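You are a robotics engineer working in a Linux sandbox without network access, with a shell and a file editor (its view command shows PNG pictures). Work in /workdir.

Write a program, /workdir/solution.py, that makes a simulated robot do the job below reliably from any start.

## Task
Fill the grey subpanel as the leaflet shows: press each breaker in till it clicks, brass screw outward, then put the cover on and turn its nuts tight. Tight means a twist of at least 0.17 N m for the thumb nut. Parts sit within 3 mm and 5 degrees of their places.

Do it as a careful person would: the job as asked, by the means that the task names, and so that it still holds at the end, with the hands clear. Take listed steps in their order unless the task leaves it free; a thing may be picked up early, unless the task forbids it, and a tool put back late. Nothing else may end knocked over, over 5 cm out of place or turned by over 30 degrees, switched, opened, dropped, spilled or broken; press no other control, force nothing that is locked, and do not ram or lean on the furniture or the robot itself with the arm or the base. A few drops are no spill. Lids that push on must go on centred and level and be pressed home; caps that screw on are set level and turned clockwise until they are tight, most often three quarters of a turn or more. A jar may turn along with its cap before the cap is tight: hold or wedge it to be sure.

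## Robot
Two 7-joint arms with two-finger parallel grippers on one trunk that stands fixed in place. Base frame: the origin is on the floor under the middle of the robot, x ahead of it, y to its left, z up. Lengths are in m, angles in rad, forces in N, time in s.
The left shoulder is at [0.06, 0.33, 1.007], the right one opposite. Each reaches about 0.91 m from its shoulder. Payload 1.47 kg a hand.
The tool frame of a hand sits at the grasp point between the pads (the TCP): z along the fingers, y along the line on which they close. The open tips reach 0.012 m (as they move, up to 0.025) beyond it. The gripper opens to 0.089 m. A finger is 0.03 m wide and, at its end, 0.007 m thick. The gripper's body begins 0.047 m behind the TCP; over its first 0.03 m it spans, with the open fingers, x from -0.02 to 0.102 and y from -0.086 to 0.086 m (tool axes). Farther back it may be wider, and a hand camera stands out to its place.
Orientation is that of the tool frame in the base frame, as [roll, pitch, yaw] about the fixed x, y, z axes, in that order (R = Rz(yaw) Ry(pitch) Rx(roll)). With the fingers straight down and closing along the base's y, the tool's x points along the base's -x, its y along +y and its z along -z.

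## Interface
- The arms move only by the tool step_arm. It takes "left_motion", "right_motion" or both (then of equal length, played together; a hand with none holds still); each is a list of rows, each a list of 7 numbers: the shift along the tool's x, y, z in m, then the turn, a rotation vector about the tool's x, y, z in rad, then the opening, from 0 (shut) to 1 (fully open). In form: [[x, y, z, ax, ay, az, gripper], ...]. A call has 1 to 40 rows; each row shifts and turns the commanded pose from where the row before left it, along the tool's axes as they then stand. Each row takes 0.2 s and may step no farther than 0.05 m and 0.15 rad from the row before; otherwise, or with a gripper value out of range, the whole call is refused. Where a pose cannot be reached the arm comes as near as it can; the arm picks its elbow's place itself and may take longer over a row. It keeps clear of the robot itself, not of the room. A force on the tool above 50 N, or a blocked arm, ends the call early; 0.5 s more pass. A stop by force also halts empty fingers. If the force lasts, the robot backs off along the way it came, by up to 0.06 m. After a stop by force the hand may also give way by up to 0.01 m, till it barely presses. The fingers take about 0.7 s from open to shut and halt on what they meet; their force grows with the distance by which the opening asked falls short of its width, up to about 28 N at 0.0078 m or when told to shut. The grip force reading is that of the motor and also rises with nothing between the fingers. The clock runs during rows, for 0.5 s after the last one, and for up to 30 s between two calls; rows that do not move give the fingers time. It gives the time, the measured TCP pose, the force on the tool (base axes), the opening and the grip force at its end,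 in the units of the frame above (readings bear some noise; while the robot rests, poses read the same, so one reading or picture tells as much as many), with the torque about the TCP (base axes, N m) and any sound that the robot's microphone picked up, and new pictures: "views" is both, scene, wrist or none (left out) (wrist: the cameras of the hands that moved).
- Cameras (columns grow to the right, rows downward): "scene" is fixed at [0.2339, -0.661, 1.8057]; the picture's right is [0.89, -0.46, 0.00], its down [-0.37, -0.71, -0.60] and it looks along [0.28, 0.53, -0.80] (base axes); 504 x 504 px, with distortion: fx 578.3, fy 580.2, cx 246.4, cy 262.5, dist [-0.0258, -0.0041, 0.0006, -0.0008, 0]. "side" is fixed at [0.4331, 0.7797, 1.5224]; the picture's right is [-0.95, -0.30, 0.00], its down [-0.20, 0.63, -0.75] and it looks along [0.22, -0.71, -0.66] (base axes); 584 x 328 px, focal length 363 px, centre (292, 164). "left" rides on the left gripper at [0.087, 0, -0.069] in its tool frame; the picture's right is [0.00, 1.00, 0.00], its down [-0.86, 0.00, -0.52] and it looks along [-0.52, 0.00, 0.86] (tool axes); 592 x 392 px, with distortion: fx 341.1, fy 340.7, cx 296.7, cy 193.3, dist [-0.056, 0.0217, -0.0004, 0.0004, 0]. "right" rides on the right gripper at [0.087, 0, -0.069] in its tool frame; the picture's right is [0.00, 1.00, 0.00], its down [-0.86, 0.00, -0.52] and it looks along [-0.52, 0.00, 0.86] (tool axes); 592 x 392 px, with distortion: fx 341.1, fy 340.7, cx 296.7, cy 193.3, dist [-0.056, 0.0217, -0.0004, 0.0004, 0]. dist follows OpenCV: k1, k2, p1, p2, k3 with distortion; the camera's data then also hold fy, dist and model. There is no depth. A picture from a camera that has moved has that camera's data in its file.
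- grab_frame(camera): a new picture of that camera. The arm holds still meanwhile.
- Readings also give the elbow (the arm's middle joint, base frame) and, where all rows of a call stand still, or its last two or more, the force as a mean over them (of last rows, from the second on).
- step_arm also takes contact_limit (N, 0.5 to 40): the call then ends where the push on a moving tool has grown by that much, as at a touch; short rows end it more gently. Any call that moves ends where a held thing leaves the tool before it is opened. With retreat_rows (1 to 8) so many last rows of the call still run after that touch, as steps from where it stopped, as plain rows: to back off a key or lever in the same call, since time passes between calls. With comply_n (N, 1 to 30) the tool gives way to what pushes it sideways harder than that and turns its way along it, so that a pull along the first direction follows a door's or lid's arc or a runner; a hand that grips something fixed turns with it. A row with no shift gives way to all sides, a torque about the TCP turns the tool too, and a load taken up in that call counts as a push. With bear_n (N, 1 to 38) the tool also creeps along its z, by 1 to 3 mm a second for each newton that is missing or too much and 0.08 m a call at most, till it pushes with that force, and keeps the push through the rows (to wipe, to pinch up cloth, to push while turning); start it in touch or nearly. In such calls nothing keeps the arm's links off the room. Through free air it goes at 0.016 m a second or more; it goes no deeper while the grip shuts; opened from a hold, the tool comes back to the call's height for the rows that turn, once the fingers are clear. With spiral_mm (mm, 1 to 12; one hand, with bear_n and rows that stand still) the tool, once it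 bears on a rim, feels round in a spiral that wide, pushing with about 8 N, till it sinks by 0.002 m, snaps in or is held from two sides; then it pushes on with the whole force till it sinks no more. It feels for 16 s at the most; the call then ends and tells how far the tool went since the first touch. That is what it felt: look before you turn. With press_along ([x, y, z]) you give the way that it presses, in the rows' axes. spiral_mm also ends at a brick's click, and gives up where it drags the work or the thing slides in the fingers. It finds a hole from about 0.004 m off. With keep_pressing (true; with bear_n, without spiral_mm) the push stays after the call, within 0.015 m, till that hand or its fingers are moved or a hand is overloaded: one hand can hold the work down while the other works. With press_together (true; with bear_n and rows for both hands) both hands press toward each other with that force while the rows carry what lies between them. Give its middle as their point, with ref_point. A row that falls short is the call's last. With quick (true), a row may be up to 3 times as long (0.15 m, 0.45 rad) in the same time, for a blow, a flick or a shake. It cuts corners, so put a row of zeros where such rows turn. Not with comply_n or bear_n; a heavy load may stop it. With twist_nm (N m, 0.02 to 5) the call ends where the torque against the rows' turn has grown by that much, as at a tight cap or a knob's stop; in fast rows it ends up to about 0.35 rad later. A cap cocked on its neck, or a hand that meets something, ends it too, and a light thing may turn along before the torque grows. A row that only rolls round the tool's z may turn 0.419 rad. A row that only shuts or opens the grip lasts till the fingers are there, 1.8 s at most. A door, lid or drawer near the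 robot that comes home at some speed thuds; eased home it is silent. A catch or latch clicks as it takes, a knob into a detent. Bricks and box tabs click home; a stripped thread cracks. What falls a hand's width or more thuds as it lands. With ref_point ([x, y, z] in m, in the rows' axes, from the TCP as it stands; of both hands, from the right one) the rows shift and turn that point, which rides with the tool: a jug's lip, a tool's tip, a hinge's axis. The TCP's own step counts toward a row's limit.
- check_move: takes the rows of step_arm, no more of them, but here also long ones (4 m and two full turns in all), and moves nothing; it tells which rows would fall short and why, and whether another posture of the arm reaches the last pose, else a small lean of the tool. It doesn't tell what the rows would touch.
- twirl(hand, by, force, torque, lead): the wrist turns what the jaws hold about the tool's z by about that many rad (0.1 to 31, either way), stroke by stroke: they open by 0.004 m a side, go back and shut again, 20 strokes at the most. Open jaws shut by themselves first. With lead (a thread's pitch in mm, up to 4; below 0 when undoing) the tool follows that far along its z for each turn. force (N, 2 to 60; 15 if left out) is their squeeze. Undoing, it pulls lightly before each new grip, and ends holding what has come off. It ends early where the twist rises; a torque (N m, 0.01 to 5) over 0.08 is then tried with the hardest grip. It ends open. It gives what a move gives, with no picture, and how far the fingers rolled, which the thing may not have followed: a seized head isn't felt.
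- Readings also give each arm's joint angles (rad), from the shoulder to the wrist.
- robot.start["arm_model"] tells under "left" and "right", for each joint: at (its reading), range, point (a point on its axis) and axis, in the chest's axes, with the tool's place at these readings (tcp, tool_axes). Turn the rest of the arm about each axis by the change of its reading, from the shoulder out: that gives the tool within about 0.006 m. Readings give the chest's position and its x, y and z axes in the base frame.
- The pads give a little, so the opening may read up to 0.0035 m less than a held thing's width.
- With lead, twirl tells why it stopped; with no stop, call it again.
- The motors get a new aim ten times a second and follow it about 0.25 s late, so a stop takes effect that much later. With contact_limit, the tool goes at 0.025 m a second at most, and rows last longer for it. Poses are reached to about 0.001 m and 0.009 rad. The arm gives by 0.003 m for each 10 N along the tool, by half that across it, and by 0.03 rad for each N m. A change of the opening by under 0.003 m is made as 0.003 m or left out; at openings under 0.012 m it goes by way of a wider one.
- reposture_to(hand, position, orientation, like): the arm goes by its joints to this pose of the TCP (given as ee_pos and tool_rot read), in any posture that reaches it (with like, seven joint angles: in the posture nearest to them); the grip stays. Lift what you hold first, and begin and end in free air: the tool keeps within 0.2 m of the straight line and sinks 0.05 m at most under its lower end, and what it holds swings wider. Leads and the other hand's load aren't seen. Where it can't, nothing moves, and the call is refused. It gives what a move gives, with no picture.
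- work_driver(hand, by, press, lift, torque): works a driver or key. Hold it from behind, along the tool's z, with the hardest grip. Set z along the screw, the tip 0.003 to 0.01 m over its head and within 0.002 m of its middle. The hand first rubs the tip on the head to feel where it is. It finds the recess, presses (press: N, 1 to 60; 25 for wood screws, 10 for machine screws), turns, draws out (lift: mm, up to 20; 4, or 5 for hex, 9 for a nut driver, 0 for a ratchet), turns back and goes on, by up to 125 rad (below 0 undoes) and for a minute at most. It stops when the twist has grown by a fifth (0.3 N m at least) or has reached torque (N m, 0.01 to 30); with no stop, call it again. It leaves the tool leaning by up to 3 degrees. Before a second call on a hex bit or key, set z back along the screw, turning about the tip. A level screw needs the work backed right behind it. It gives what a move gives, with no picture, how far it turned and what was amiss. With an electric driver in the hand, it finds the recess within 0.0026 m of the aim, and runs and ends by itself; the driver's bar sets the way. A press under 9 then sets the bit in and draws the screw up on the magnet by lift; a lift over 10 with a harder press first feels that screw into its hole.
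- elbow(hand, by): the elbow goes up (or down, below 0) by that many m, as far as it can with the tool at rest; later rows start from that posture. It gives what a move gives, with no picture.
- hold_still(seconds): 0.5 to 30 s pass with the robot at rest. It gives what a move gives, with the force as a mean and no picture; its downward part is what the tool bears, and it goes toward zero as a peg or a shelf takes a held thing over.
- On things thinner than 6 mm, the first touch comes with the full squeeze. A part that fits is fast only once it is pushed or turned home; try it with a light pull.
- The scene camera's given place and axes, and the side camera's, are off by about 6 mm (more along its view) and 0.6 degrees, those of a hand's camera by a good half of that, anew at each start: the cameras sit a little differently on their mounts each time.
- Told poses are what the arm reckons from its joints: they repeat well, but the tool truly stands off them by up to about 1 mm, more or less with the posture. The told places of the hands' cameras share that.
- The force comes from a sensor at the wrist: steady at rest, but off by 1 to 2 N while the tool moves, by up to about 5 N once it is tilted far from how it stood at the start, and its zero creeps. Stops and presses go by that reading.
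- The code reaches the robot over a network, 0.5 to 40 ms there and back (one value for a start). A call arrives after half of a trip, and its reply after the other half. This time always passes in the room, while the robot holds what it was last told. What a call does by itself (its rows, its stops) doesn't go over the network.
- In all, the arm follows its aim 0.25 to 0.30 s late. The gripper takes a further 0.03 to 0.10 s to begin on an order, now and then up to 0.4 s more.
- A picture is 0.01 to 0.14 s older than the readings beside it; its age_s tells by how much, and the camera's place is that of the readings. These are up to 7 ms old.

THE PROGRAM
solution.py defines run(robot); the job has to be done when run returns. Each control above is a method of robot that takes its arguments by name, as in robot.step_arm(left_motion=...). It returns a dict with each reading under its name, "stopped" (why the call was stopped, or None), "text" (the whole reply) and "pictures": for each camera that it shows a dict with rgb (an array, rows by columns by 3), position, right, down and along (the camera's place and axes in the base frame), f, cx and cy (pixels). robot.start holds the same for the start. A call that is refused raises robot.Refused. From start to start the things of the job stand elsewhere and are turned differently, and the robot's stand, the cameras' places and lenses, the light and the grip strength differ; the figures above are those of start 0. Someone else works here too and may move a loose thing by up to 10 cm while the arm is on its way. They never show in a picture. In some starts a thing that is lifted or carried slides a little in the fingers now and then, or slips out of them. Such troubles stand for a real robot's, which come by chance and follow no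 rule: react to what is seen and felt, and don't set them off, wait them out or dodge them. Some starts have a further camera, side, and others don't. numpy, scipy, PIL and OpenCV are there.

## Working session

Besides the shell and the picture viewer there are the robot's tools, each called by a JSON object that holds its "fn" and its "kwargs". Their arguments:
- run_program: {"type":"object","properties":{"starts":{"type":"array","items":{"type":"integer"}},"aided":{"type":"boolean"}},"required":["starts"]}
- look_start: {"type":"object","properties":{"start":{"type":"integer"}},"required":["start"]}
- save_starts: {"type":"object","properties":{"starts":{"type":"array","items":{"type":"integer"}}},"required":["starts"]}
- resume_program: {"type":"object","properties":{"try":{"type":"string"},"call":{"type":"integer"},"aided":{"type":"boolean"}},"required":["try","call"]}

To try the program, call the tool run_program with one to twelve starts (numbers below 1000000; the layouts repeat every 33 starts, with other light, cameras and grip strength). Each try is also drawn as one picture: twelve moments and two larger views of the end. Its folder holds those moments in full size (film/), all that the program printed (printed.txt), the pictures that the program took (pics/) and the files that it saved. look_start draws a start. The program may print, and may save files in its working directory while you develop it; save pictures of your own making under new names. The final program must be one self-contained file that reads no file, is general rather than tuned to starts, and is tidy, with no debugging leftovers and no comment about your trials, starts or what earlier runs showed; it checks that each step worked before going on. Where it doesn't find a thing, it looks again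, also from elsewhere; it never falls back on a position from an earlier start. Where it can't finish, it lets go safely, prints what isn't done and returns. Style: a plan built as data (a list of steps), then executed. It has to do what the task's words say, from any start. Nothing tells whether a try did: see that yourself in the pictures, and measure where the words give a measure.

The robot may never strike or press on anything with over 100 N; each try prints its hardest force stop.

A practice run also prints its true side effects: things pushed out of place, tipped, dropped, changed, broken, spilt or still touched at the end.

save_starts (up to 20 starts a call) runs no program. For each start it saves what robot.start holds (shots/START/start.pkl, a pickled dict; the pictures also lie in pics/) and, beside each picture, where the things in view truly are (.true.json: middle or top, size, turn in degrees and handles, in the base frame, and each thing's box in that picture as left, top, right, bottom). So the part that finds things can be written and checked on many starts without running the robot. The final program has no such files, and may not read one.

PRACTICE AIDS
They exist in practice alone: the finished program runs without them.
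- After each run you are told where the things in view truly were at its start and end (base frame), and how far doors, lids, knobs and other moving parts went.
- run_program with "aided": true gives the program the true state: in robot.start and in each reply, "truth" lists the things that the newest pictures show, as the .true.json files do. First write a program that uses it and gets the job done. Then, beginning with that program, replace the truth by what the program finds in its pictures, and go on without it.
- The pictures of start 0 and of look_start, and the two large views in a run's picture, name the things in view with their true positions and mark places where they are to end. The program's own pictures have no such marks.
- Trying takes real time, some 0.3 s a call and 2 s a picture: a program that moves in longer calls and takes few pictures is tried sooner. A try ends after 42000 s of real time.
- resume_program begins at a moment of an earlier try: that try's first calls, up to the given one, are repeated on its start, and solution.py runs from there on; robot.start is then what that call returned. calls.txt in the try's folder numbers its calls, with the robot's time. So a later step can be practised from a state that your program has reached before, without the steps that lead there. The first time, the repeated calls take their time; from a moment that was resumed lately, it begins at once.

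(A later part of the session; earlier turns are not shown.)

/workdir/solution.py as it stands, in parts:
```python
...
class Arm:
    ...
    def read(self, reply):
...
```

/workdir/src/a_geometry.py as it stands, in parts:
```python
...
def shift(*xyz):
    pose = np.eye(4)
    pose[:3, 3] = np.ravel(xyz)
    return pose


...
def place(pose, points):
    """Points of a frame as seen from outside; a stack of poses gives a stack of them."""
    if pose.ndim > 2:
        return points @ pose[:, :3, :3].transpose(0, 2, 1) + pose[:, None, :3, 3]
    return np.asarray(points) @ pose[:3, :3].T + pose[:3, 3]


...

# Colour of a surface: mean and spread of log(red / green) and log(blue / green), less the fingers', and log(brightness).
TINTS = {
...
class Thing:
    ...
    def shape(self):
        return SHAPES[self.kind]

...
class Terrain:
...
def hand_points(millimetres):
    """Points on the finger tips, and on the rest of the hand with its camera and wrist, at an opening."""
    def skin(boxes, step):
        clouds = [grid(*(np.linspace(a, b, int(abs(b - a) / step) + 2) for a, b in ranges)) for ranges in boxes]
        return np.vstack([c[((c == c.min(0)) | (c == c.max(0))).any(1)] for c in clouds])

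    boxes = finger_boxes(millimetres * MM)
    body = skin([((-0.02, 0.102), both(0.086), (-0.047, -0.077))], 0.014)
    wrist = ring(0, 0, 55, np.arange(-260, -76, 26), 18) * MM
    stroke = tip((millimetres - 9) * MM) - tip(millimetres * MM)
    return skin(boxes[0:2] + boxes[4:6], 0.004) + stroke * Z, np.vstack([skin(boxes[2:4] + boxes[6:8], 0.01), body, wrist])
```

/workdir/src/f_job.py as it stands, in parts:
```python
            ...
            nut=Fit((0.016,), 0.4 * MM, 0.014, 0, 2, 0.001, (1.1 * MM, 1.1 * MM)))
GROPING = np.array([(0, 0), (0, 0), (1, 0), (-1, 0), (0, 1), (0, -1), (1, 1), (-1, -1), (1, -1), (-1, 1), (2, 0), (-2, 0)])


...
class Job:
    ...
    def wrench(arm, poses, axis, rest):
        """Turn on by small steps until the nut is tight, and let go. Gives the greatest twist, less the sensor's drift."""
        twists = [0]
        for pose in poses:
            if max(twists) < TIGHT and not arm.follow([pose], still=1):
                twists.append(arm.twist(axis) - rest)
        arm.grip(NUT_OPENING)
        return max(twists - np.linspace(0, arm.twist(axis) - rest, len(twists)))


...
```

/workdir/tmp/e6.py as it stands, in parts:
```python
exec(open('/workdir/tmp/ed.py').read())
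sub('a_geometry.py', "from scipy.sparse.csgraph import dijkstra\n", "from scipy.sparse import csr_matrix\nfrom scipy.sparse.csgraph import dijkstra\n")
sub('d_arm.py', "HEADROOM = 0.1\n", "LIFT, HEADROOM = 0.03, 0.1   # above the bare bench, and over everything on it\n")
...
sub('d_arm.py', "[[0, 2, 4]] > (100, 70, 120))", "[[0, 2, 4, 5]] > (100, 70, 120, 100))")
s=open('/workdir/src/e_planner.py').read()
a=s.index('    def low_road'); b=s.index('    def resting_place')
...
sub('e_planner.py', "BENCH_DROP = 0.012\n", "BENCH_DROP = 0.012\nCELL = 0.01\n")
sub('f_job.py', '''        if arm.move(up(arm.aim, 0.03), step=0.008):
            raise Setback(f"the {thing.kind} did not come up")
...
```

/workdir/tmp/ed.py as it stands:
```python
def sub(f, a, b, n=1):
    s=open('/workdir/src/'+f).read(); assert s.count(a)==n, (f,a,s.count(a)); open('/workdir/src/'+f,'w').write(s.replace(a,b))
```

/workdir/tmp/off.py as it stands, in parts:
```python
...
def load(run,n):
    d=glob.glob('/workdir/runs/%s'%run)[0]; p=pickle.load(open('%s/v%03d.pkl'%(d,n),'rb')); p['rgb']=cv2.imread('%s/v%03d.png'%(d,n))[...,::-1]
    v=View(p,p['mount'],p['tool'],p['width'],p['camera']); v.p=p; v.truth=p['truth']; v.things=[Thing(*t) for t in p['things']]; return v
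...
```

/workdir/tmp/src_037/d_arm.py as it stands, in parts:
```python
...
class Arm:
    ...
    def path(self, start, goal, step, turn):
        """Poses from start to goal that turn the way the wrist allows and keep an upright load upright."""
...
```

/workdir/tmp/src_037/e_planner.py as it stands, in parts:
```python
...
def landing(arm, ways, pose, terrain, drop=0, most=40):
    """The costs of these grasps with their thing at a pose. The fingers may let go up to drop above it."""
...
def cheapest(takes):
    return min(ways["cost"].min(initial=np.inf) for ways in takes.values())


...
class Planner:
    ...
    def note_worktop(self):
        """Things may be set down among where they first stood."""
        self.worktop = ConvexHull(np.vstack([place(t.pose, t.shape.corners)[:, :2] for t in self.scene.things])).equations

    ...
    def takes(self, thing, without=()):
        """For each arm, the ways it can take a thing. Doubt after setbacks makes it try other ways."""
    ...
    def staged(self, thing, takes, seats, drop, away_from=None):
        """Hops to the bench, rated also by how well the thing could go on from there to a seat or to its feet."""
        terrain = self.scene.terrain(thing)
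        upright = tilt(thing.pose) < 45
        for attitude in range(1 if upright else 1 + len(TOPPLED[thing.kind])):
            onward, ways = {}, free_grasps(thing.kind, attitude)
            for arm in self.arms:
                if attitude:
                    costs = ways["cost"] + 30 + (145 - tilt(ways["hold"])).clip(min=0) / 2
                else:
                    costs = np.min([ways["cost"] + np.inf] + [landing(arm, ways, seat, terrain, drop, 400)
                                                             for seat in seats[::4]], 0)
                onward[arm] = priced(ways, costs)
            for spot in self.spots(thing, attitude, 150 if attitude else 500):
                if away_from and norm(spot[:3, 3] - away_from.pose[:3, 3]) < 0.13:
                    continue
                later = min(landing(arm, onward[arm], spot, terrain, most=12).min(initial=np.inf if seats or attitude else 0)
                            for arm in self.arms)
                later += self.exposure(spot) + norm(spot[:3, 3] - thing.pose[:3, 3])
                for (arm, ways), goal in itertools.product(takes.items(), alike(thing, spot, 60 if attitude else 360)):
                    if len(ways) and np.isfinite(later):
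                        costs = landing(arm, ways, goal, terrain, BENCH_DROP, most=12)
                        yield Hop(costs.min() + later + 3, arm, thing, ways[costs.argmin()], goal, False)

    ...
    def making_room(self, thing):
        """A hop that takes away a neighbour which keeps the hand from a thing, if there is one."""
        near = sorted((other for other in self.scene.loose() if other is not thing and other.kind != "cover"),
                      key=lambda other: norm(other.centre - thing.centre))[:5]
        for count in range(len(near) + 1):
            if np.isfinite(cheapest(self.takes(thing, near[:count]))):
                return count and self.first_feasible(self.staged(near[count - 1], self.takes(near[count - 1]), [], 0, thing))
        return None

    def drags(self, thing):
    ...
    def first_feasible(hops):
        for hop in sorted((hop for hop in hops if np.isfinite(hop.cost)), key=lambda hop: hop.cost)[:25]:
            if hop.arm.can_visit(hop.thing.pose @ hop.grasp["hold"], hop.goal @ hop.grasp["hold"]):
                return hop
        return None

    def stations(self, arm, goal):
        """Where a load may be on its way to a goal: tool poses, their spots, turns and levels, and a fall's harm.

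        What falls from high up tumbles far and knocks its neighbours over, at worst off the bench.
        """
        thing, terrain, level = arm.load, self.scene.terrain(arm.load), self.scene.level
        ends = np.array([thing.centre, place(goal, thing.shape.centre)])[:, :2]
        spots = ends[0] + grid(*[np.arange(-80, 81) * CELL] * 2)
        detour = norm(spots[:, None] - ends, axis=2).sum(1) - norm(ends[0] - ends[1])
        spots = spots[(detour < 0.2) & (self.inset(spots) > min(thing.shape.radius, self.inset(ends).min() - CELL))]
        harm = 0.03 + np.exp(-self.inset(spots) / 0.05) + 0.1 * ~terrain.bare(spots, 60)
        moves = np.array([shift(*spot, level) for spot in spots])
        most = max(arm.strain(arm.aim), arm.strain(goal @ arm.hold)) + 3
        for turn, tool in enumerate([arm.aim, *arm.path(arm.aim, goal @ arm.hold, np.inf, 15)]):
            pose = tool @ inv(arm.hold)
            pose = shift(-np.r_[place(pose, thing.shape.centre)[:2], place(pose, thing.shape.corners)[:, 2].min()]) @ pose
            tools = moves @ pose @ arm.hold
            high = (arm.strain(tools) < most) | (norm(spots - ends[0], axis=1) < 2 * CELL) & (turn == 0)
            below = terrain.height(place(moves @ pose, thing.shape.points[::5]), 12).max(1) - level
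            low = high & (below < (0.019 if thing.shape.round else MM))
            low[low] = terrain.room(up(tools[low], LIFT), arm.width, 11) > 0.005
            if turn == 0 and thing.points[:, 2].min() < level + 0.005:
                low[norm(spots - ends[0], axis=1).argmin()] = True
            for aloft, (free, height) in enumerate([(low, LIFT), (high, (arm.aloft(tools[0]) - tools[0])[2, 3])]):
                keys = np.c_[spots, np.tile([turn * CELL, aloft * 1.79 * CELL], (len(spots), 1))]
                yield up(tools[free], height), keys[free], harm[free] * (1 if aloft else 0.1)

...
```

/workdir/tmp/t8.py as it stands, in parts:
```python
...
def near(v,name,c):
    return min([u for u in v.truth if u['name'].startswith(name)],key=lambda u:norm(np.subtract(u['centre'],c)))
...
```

```bash
cd /workdir && python - <<'E'
exec(open('tmp/ed.py').read())
sub('a_geometry.py',"# Colour of a surface: mean and spread of log(red / green) and log(blue / green), less the fingers', and log(brightness).","# A surface's mean and spread of log(red / green) and log(blue / green), less the fingers', and of log(brightness).")
sub('a_geometry.py',"    return skin(boxes[0:2] + boxes[4:6], 0.004) + stroke * Z, np.vstack([skin(boxes[2:4] + boxes[6:8], 0.01), body, wrist])","    tips, knuckles = skin(boxes[0:2] + boxes[4:6], 0.004), skin(boxes[2:4] + boxes[6:8], 0.01)\n    return tips + stroke * Z, np.vstack([knuckles, body, wrist])")
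sub('e_planner.py',"        self.worktop = ConvexHull(np.vstack([place(t.pose, t.shape.corners)[:, :2] for t in self.scene.things])).equations","        corners = np.vstack([place(thing.pose, thing.shape.corners) for thing in self.scene.things])\n        self.worktop = ConvexHull(corners[:, :2]).equations")
sub('e_planner.py',"""                later = min(landing(arm, onward[arm], spot, terrain, most=12).min(initial=np.inf if seats or attitude else 0)
                            for arm in self.arms)
""","""                worst = np.inf if seats or attitude else 0
                later = min(landing(arm, onward[arm], spot, terrain, most=12).min(initial=worst) for arm in self.arms)
""")
sub('e_planner.py',"""        for count in range(len(near) + 1):
            if np.isfinite(cheapest(self.takes(thing, near[:count]))):
                return count and self.first_feasible(self.staged(near[count - 1], self.takes(near[count - 1]), [], 0, thing))
        return None
""","""        if np.isfinite(cheapest(self.takes(thing))):
            return None
        for count, other in enumerate(near, 1):
            if np.isfinite(cheapest(self.takes(thing, near[:count]))):
                return self.first_feasible(self.staged(other, self.takes(other), [], 0, thing))
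        return None
""")
sub('e_planner.py',"""            pose = shift(-np.r_[place(pose, thing.shape.centre)[:2], place(pose, thing.shape.corners)[:, 2].min()]) @ pose
""","""            foot = np.r_[place(pose, thing.shape.centre)[:2], place(pose, thing.shape.corners)[:, 2].min()]
            pose = shift(-foot) @ pose
""")
sub('f_job.py',"GROPING = np.array([(0, 0), (0, 0), (1, 0), (-1, 0), (0, 1), (0, -1), (1, 1), (-1, -1), (1, -1), (-1, 1), (2, 0), (-2, 0)])","GROPING = np.array([(0, 0), (0, 0), (1, 0), (-1, 0), (0, 1), (0, -1),\n                    (1, 1), (-1, -1), (1, -1), (-1, 1), (2, 0), (-2, 0)])")
sub('f_job.py',"Turn on by small steps until the nut is tight, and let go. Gives the greatest twist, less the sensor's drift.","Turn by small steps until the nut is tight, and let go. Gives the greatest twist, less the sensor's drift.")
E
./build.sh; awk 'length>120{print FILENAME":"FNR}' solution.py; python tmp/p5.py 200; cp -r src tmp/src_039; md5sum solution.py
```

```text
200 m0:-19(w50 x9 z40 l25 c1.3) d0:-26(w50 x-9 z40 l25 c2.5) d1:-17(w50 x-12 z39 l30 c2.3) r1:27(w25 x-14 z40 l25 c2.5) r1:26(w25 x-10 z41 l20 c1.9) r0:-5(w25 x9 z40 l25 c0.7) r0:28(w25 x0 z39 l35 c2.9) b1:27(w25 x-12 z39 l30 c3.5) b0:-23(w25 x9 z40 l25 c0.6) b0:28(w25 x0 z39 l35 c2.6) b0:28(w25 x0 z39 l35 c2.6) w0:28(w25 x-6 z42 l15 c4.3) w0:28(w25 x0 z39 l35 c2.6)
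e9945de3faad3f7c0efe318123647107  solution.py
```

{"fn": "run_program", "kwargs": {"starts": [419,420,421,422,423,424], "aided": false}}

```text
start 419: the program ran to its end; ended at 2294 s after 1431 calls; force stops 0; side effects: none; picture: runs/039_start419/film.png
truly, at the start (base frame, m): main breaker middle [0.557, 0.295, 0.776], turned -93.0 degrees; red breaker middle [0.804, -0.294, 0.775], turned -100.0 degrees; red breaker middle [0.699, -0.459, 0.775], turned -105.0 degrees; blue breaker middle [0.766, -0.2, 0.775], turned -110.0 degrees; white breaker middle [0.691, -0.351, 0.775], turned -68.0 degrees; blue breaker middle [0.696, -0.264, 0.775], turned -87.0 degrees; blue breaker middle [0.592, -0.298, 0.775], turned -87.0 degrees; blue breaker middle [0.602, -0.451, 0.775], turned -96.0 degrees; red breaker middle [0.606, -0.199, 0.775], turned -98.0 degrees; double breaker middle [0.604, 0.197, 0.776], turned -86.0 degrees; white breaker middle [0.566, -0.399, 0.775], turned -82.0 degrees; red breaker middle [0.565, -0.25, 0.775], turned -86.0 degrees; double breaker middle [0.576, 0.388, 0.776], turned -100.0 degrees; panel cover middle [0.77, 0.302, 0.767], turned -90.0 degrees; thumb nut middle [0.553, 0.124, 0.747], turned -56.0 degrees; thumb nut middle [0.564, 0.001, 0.747], turned -68.0 degrees
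truly, at the end (base frame, m): main breaker middle [0.676, 0.056, 0.786], turned -90.0 degrees; red breaker middle [0.675, -0.008, 0.786], turned -90.0 degrees; red breaker middle [0.676, 0.018, 0.786], turned -90.0 degrees; blue breaker middle [0.675, -0.109, 0.786], turned -90.0 degrees; white breaker middle [0.754, -0.033, 0.786], turned 90.0 degrees; blue breaker middle [0.755, 0.069, 0.786], turned 90.0 degrees; blue breaker middle [0.675, -0.033, 0.786], turned -90.0 degrees; blue breaker middle [0.675, -0.084, 0.786], turned -90.0 degrees; red breaker middle [0.754, -0.058, 0.786], turned 90.0 degrees; double breaker middle [0.755, 0.005, 0.786], turned 90.0 degrees; white breaker middle [0.675, -0.058, 0.786], turned -90.0 degrees; red breaker middle [0.755, 0.043, 0.786], turned 90.0 degrees; double breaker middle [0.754, -0.097, 0.786], turned 90.0 degrees; panel cover middle [0.716, -0.021, 0.816], turned -90.0 degrees; thumb nut middle [0.62, 0.1, 0.813], turned -66.0 degrees; thumb nut middle [0.81, 0.1, 0.813], turned -51.0 degrees
press the red breaker into slot 6 of the far row: the right arm fell short
press the blue breaker into slot 1 of the far row: the blue does not sit on its seat
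The subpanel is filled and closed.

start 420: the program ran to its end; ended at 2482 s after 1471 calls; force stops 0; side effects: none; picture: runs/039_start420/film.png
truly, at the start (base frame, m): main breaker middle [0.605, 0.27, 0.776], turned -88.0 degrees; red breaker middle [0.817, -0.336, 0.775], turned -59.0 degrees; red breaker middle [0.74, -0.417, 0.775], turned -74.0 degrees; blue breaker middle [0.808, -0.2, 0.775], turned -83.0 degrees; white breaker middle [0.71, -0.34, 0.775], turned -88.0 degrees; blue breaker middle [0.719, -0.288, 0.775], turned -102.0 degrees; blue breaker middle [0.576, -0.306, 0.775], turned -95.0 degrees; blue breaker middle [0.566, -0.424, 0.775], turned -98.0 degrees; red breaker middle [0.632, -0.193, 0.775], turned -107.0 degrees; double breaker middle [0.57, 0.185, 0.776], turned -110.0 degrees; white breaker middle [0.574, -0.368, 0.775], turned -100.0 degrees; red breaker middle [0.601, -0.254, 0.775], turned -99.0 degrees; double breaker middle [0.586, 0.384, 0.776], turned -56.0 degrees; panel cover middle [0.77, 0.302, 0.767], turned -90.0 degrees; thumb nut middle [0.557, 0.06, 0.747], turned -76.0 degrees; thumb nut middle [0.556, -0.007, 0.747], turned -85.0 degrees
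truly, at the end (base frame, m): main breaker middle [0.676, 0.056, 0.786], turned -90.0 degrees; red breaker middle [0.676, 0.018, 0.786], turned -90.0 degrees; red breaker middle [0.675, -0.008, 0.786], turned -90.0 degrees; blue breaker middle [0.675, -0.033, 0.786], turned -90.0 degrees; white breaker middle [0.754, -0.033, 0.786], turned 90.0 degrees; blue breaker middle [0.755, 0.069, 0.786], turned 90.0 degrees; blue breaker middle [0.675, -0.109, 0.786], turned -90.0 degrees; blue breaker middle [0.675, -0.084, 0.786], turned -90.0 degrees; red breaker middle [0.755, 0.043, 0.786], turned 90.0 degrees; double breaker middle [0.754, -0.097, 0.786], turned 90.0 degrees; white breaker middle [0.675, -0.058, 0.786], turned -90.0 degrees; red breaker middle [0.754, -0.058, 0.786], turned 90.0 degrees; double breaker middle [0.755, 0.005, 0.786], turned 90.0 degrees; panel cover middle [0.715, -0.02, 0.816], turned -90.0 degrees; thumb nut middle [0.81, 0.1, 0.813], turned -66.0 degrees; thumb nut middle [0.62, 0.1, 0.813], turned -80.0 degrees
press the double breaker into slot 3 of the far row: the double slipped from the fingers
press the white breaker into slot 6 of the near row: the white slipped from the fingers
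turn nut 2 tight: the nut slipped from the fingers
The subpanel is filled and closed.

start 421: the program ran to its end; ended at 2357 s after 1363 calls; force stops 0; side effects: none; picture: runs/039_start421/film.png
truly, at the start (base frame, m): main breaker middle [0.594, 0.288, 0.776], turned -65.0 degrees; red breaker middle [0.813, -0.266, 0.775], turned -106.0 degrees; red breaker middle [0.8, -0.43, 0.775], turned -64.0 degrees; blue breaker middle [0.751, -0.194, 0.775], turned -90.0 degrees; white breaker middle [0.727, -0.355, 0.775], turned -99.0 degrees; blue breaker middle [0.691, -0.255, 0.775], turned -73.0 degrees; blue breaker middle [0.59, -0.302, 0.775], turned -100.0 degrees; blue breaker middle [0.583, -0.448, 0.775], turned -66.0 degrees; red breaker middle [0.605, -0.194, 0.775], turned -88.0 degrees; double breaker middle [0.571, 0.178, 0.776], turned -96.0 degrees; white breaker middle [0.576, -0.372, 0.775], turned -75.0 degrees; red breaker middle [0.595, -0.255, 0.775], turned -90.0 degrees; double breaker middle [0.591, 0.392, 0.776], turned -84.0 degrees; panel cover middle [0.77, 0.302, 0.767], turned -90.0 degrees; thumb nut middle [0.557, 0.068, 0.747], turned -80.0 degrees; thumb nut middle [0.558, 0.022, 0.747], turned -86.0 degrees
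truly, at the end (base frame, m): main breaker middle [0.676, 0.056, 0.786], turned -90.0 degrees; red breaker middle [0.675, -0.008, 0.786], turned -90.0 degrees; red breaker middle [0.676, 0.018, 0.786], turned -90.0 degrees; blue breaker middle [0.675, -0.084, 0.786], turned -90.0 degrees; white breaker middle [0.754, -0.033, 0.786], turned 90.0 degrees; blue breaker middle [0.675, -0.033, 0.786], turned -90.0 degrees; blue breaker middle [0.675, -0.109, 0.786], turned -90.0 degrees; blue breaker middle [0.755, 0.069, 0.786], turned 90.0 degrees; red breaker middle [0.754, -0.058, 0.786], turned 90.0 degrees; double breaker middle [0.754, -0.097, 0.786], turned 90.0 degrees; white breaker middle [0.675, -0.058, 0.786], turned -90.0 degrees; red breaker middle [0.755, 0.043, 0.786], turned 90.0 degrees; double breaker middle [0.755, 0.005, 0.786], turned 90.0 degrees; panel cover middle [0.715, -0.021, 0.816], turned -90.0 degrees; thumb nut middle [0.62, 0.1, 0.813], turned -88.0 degrees; thumb nut middle [0.81, 0.1, 0.813], turned -83.0 degrees
press the double breaker into slot 3 of the far row: things do not lie as they did
press the red breaker into slot 6 of the far row: the red does not sit on its seat
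The subpanel is filled and closed.

start 422: the program ran to its end; ended at 2301 s after 1382 calls; force stops 0; side effects: none; picture: runs/039_start422/film.png
truly, at the start (base frame, m): main breaker middle [0.586, 0.274, 0.776], turned -81.0 degrees; red breaker middle [0.772, -0.304, 0.775], turned -98.0 degrees; red breaker middle [0.706, -0.423, 0.775], turned -61.0 degrees; blue breaker middle [0.728, -0.191, 0.775], turned -83.0 degrees; white breaker middle [0.714, -0.365, 0.775], turned -89.0 degrees; blue breaker middle [0.724, -0.243, 0.775], turned -98.0 degrees; blue breaker middle [0.568, -0.312, 0.775], turned -72.0 degrees; blue breaker middle [0.561, -0.441, 0.775], turned -99.0 degrees; red breaker middle [0.58, -0.188, 0.775], turned -99.0 degrees; double breaker middle [0.569, 0.16, 0.776], turned -69.0 degrees; white breaker middle [0.606, -0.377, 0.775], turned -90.0 degrees; red breaker middle [0.575, -0.244, 0.775], turned -84.0 degrees; double breaker middle [0.601, 0.376, 0.776], turned -92.0 degrees; panel cover middle [0.77, 0.302, 0.767], turned -90.0 degrees; thumb nut middle [0.538, 0.095, 0.747], turned -90.0 degrees; thumb nut middle [0.541, -0.01, 0.747], turned -84.0 degrees
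truly, at the end (base frame, m): main breaker middle [0.676, 0.056, 0.786], turned -90.0 degrees; red breaker middle [0.676, 0.018, 0.786], turned -90.0 degrees; red breaker middle [0.754, -0.058, 0.786], turned 90.0 degrees; blue breaker middle [0.755, 0.069, 0.786], turned 90.0 degrees; white breaker middle [0.675, -0.058, 0.786], turned -90.0 degrees; blue breaker middle [0.675, -0.033, 0.786], turned -90.0 degrees; blue breaker middle [0.675, -0.084, 0.786], turned -90.0 degrees; blue breaker middle [0.675, -0.109, 0.786], turned -90.0 degrees; red breaker middle [0.755, 0.043, 0.786], turned 90.0 degrees; double breaker middle [0.755, 0.005, 0.786], turned 90.0 degrees; white breaker middle [0.754, -0.033, 0.786], turned 90.0 degrees; red breaker middle [0.675, -0.008, 0.786], turned -90.0 degrees; double breaker middle [0.754, -0.097, 0.786], turned 90.0 degrees; panel cover middle [0.716, -0.02, 0.816], turned -90.0 degrees; thumb nut middle [0.62, 0.1, 0.813], turned -82.0 degrees; thumb nut middle [0.81, 0.1, 0.813], turned -66.0 degrees
press the main breaker into slot 1 of the near row: things do not lie as they did
press the red breaker into slot 4 of the near row: the red slipped from the fingers
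press the blue breaker into slot 7 of the near row: the blue does not sit on its seat
The subpanel is filled and closed.

start 423: the program ran to its end; ended at 2642 s after 1510 calls; force stops 0; side effects: none; picture: runs/039_start423/film.png
truly, at the start (base frame, m): main breaker middle [0.607, 0.289, 0.776], turned -89.0 degrees; red breaker middle [0.813, -0.253, 0.775], turned -51.0 degrees; red breaker middle [0.814, -0.324, 0.775], turned -75.0 degrees; blue breaker middle [0.706, -0.187, 0.775], turned -86.0 degrees; white breaker middle [0.708, -0.317, 0.775], turned -110.0 degrees; blue breaker middle [0.704, -0.243, 0.775], turned -105.0 degrees; blue breaker middle [0.587, -0.317, 0.775], turned -95.0 degrees; blue breaker middle [0.605, -0.414, 0.775], turned -85.0 degrees; red breaker middle [0.606, -0.189, 0.775], turned -85.0 degrees; double breaker middle [0.571, 0.147, 0.776], turned -74.0 degrees; white breaker middle [0.595, -0.365, 0.775], turned -90.0 degrees; red breaker middle [0.587, -0.258, 0.775], turned -94.0 degrees; double breaker middle [0.571, 0.373, 0.776], turned -61.0 degrees; panel cover middle [0.77, 0.302, 0.767], turned -90.0 degrees; thumb nut middle [0.536, 0.075, 0.747], turned -86.0 degrees; thumb nut middle [0.57, 0.035, 0.747], turned -80.0 degrees
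truly, at the end (base frame, m): main breaker middle [0.676, 0.056, 0.786], turned -90.0 degrees; red breaker middle [0.754, -0.058, 0.786], turned 90.0 degrees; red breaker middle [0.755, 0.043, 0.786], turned 90.0 degrees; blue breaker middle [0.675, -0.084, 0.786], turned -90.0 degrees; white breaker middle [0.754, -0.033, 0.786], turned 90.0 degrees; blue breaker middle [0.675, -0.109, 0.786], turned -90.0 degrees; blue breaker middle [0.755, 0.069, 0.786], turned 90.0 degrees; blue breaker middle [0.675, -0.033, 0.786], turned -90.0 degrees; red breaker middle [0.676, 0.018, 0.786], turned -90.0 degrees; double breaker middle [0.755, 0.005, 0.786], turned 90.0 degrees; white breaker middle [0.675, -0.058, 0.786], turned -90.0 degrees; red breaker middle [0.675, -0.008, 0.786], turned -90.0 degrees; double breaker middle [0.754, -0.097, 0.786], turned 90.0 degrees; panel cover middle [0.716, -0.02, 0.816], turned -90.0 degrees; thumb nut middle [0.81, 0.1, 0.813], turned -74.0 degrees; thumb nut middle [0.62, 0.1, 0.813], turned -83.0 degrees
press the double breaker into slot 7 of the far row: the double slipped from the fingers
press the red breaker into slot 2 of the far row: the red slipped from the fingers
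press the red breaker into slot 2 of the far row: the fingers met something
press the red breaker into slot 2 of the far row: the fingers met something
press the blue breaker into slot 1 of the far row: the blue does not sit on its seat
The subpanel is filled and closed.

start 424: the program ran to its end; ended at 2787 s after 1669 calls; force stops 0; side effects: none; picture: runs/039_start424/film.png
truly, at the start (base frame, m): main breaker middle [0.596, 0.287, 0.776], turned -89.0 degrees; red breaker middle [0.766, -0.315, 0.775], turned -105.0 degrees; red breaker middle [0.836, -0.442, 0.775], turned -83.0 degrees; blue breaker middle [0.698, -0.198, 0.775], turned -95.0 degrees; white breaker middle [0.697, -0.413, 0.775], turned -89.0 degrees; blue breaker middle [0.811, -0.245, 0.775], turned -127.0 degrees; blue breaker middle [0.629, -0.321, 0.775], turned -88.0 degrees; blue breaker middle [0.592, -0.444, 0.775], turned -102.0 degrees; red breaker middle [0.598, -0.19, 0.775], turned -106.0 degrees; double breaker middle [0.591, 0.172, 0.776], turned -54.0 degrees; white breaker middle [0.559, -0.389, 0.775], turned -78.0 degrees; red breaker middle [0.611, -0.279, 0.775], turned -89.0 degrees; double breaker middle [0.565, 0.404, 0.776], turned -107.0 degrees; panel cover middle [0.77, 0.302, 0.767], turned -90.0 degrees; thumb nut middle [0.563, 0.077, 0.747], turned -112.0 degrees; thumb nut middle [0.566, 0.035, 0.747], turned -84.0 degrees
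truly, at the end (base frame, m): main breaker middle [0.676, 0.056, 0.786], turned -90.0 degrees; red breaker middle [0.754, -0.058, 0.786], turned 90.0 degrees; red breaker middle [0.676, 0.018, 0.786], turned -90.0 degrees; blue breaker middle [0.755, 0.069, 0.786], turned 90.0 degrees; white breaker middle [0.754, -0.033, 0.786], turned 90.0 degrees; blue breaker middle [0.675, -0.109, 0.786], turned -89.0 degrees; blue breaker middle [0.675, -0.084, 0.786], turned -89.0 degrees; blue breaker middle [0.675, -0.033, 0.786], turned -90.0 degrees; red breaker middle [0.755, 0.043, 0.786], turned 90.0 degrees; double breaker middle [0.755, 0.005, 0.786], turned 90.0 degrees; white breaker middle [0.675, -0.058, 0.786], turned -90.0 degrees; red breaker middle [0.675, -0.008, 0.786], turned -90.0 degrees; double breaker middle [0.754, -0.097, 0.786], turned 90.0 degrees; panel cover middle [0.716, -0.021, 0.816], turned -90.0 degrees; thumb nut middle [0.81, 0.1, 0.813], turned -105.0 degrees; thumb nut middle [0.62, 0.1, 0.813], turned -94.0 degrees
press the red breaker into slot 2 of the far row: the red slipped from the fingers
press the red breaker into slot 4 of the near row: the red slipped from the fingers
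press the blue breaker into slot 7 of the near row: the blue slipped from the fingers
press the blue breaker into slot 5 of the near row: the blue slipped from the fingers
The subpanel is filled and closed.
```

```bash
cd /workdir && md5sum solution.py && ls runs/039_start419 runs/039_start419/film; ls runs/039_start419/pics | tail -12; tail -25 runs/039_start419/calls.txt | cut -c1-150
```

```text
e9945de3faad3f7c0efe318123647107  solution.py
runs/039_start419:
calls.txt
film
film.png
pics
printed.txt
solution.py

runs/039_start419/film:
00_0s.png
01_65s.png
02_153s.png
03_212s.png
04_327s.png
05_513s.png
06_793s.png
07_1050s.png
08_1298s.png
09_1518s.png
10_1875s.png
11_2294s.png
919_right.json
919_right.png
924_left.json
924_left.png
933_left.json
933_left.png
936_left.json
936_left.png
951_left.json
951_left.png
953_left.json
953_left.png
1406 2265.2 s step_arm
1407 2266.2 s step_arm
1408 2267.1 s step_arm
1409 2268.1 s step_arm
1410 2269.0 s step_arm
1411 2269.9 s step_arm
1412 2270.9 s step_arm
1413 2271.8 s step_arm
1414 2272.8 s step_arm
1415 2273.7 s step_arm
1416 2274.7 s step_arm
1417 2275.6 s step_arm
1418 2277.1 s step_arm
1419 2277.9 s step_arm
1420 2279.0 s step_arm
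1421 2280.0 s step_arm
1422 2280.9 s step_arm
1423 2281.8 s step_arm
1424 2282.8 s step_arm
1425 2283.8 s step_arm
1426 2286.0 s step_arm
1427 2286.8 s step_arm
1428 2287.9 s step_arm
1429 2289.4 s step_arm
1430 2293.8 s step_arm
```

```bash
cd /workdir && cat > tmp/endsheet.py <<'E'
import sys,glob,os,cv2,numpy as np
rows=[]
for d in sys.argv[1:]:
    fs=sorted((f for f in glob.glob(d+'/pics/*.png') if 'left' in f or 'right' in f),key=lambda f:int(os.path.basename(f).split('_')[0]))
    ims=[cv2.imread(fs[k]) for k in (-3,-1)]
    for im in ims: cv2.putText(im,d.split('start')[-1],(5,25),0,0.8,(0,255,255),2)
    rows.append(np.hstack(ims))
while len(rows)%2: rows.append(rows[0]*0)
S=np.vstack([np.hstack(rows[i:i+2]) for i in range(0,len(rows),2)])
cv2.imwrite('/workdir/tmp/a.png',cv2.resize(S,None,fx=0.8,fy=0.8,interpolation=cv2.INTER_AREA))
E
python tmp/endsheet.py runs/039_start*
```

```text
(no output)
```

View /workdir/tmp/a.png

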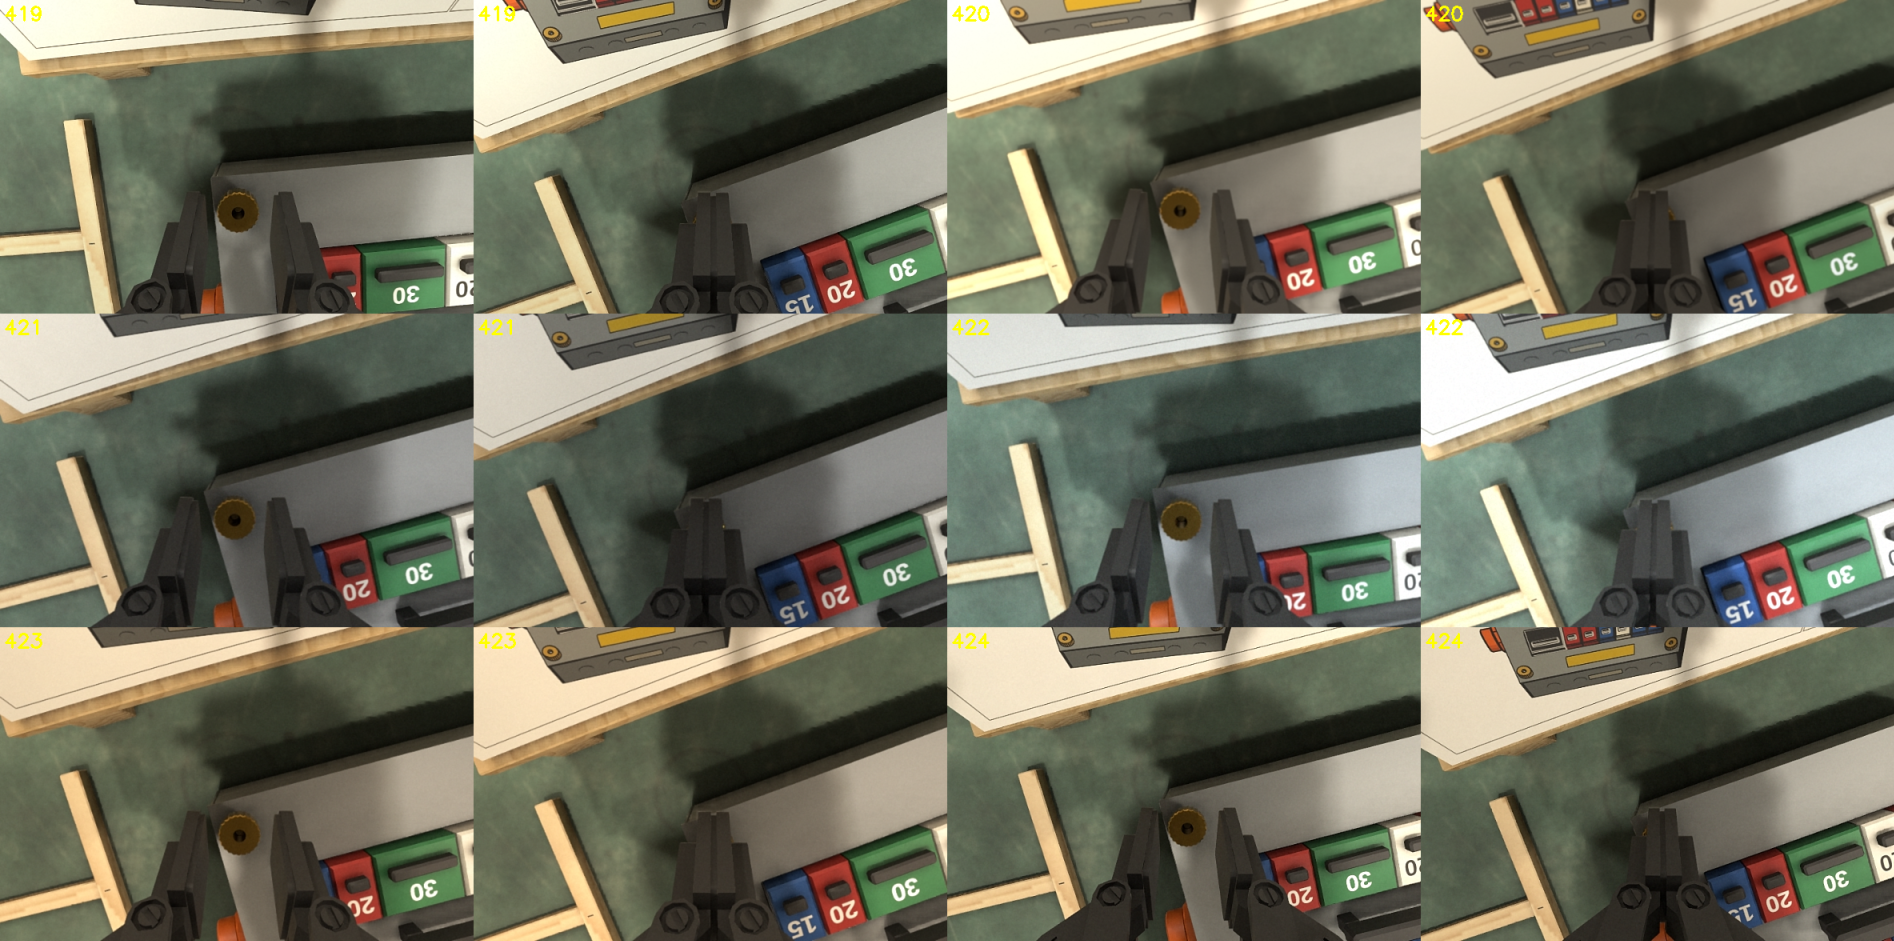

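```bash
cd /workdir && cat > tmp/endsheet.py <<'E'
import sys,glob,os,cv2,json,numpy as np
ims=[]
for d in sys.argv[1:]:
    fs=sorted((f for f in glob.glob(d+'/pics/*.png') if 'left' in f or 'right' in f),key=lambda f:int(os.path.basename(f).split('_')[0]))
    def miss(f):
        j=json.load(open(f[:-3]+'json')); return np.linalg.norm(np.array(j['position'])+0.26*np.array(j['along'])-[0.715,-0.02,0.8025])
    f=[f for f in fs if miss(f)<0.02][-1]
    im=cv2.imread(f); cv2.putText(im,d.split('start')[-1],(5,25),0,0.8,(0,255,255),2); ims.append(im)
while len(ims)%3: ims.append(ims[0]*0)
cv2.imwrite('/workdir/tmp/a.png',np.vstack([np.hstack(ims[i:i+3]) for i in range(0,len(ims),3)]))
E
python tmp/endsheet.py runs/039_start*
```

```text
(no output)
```

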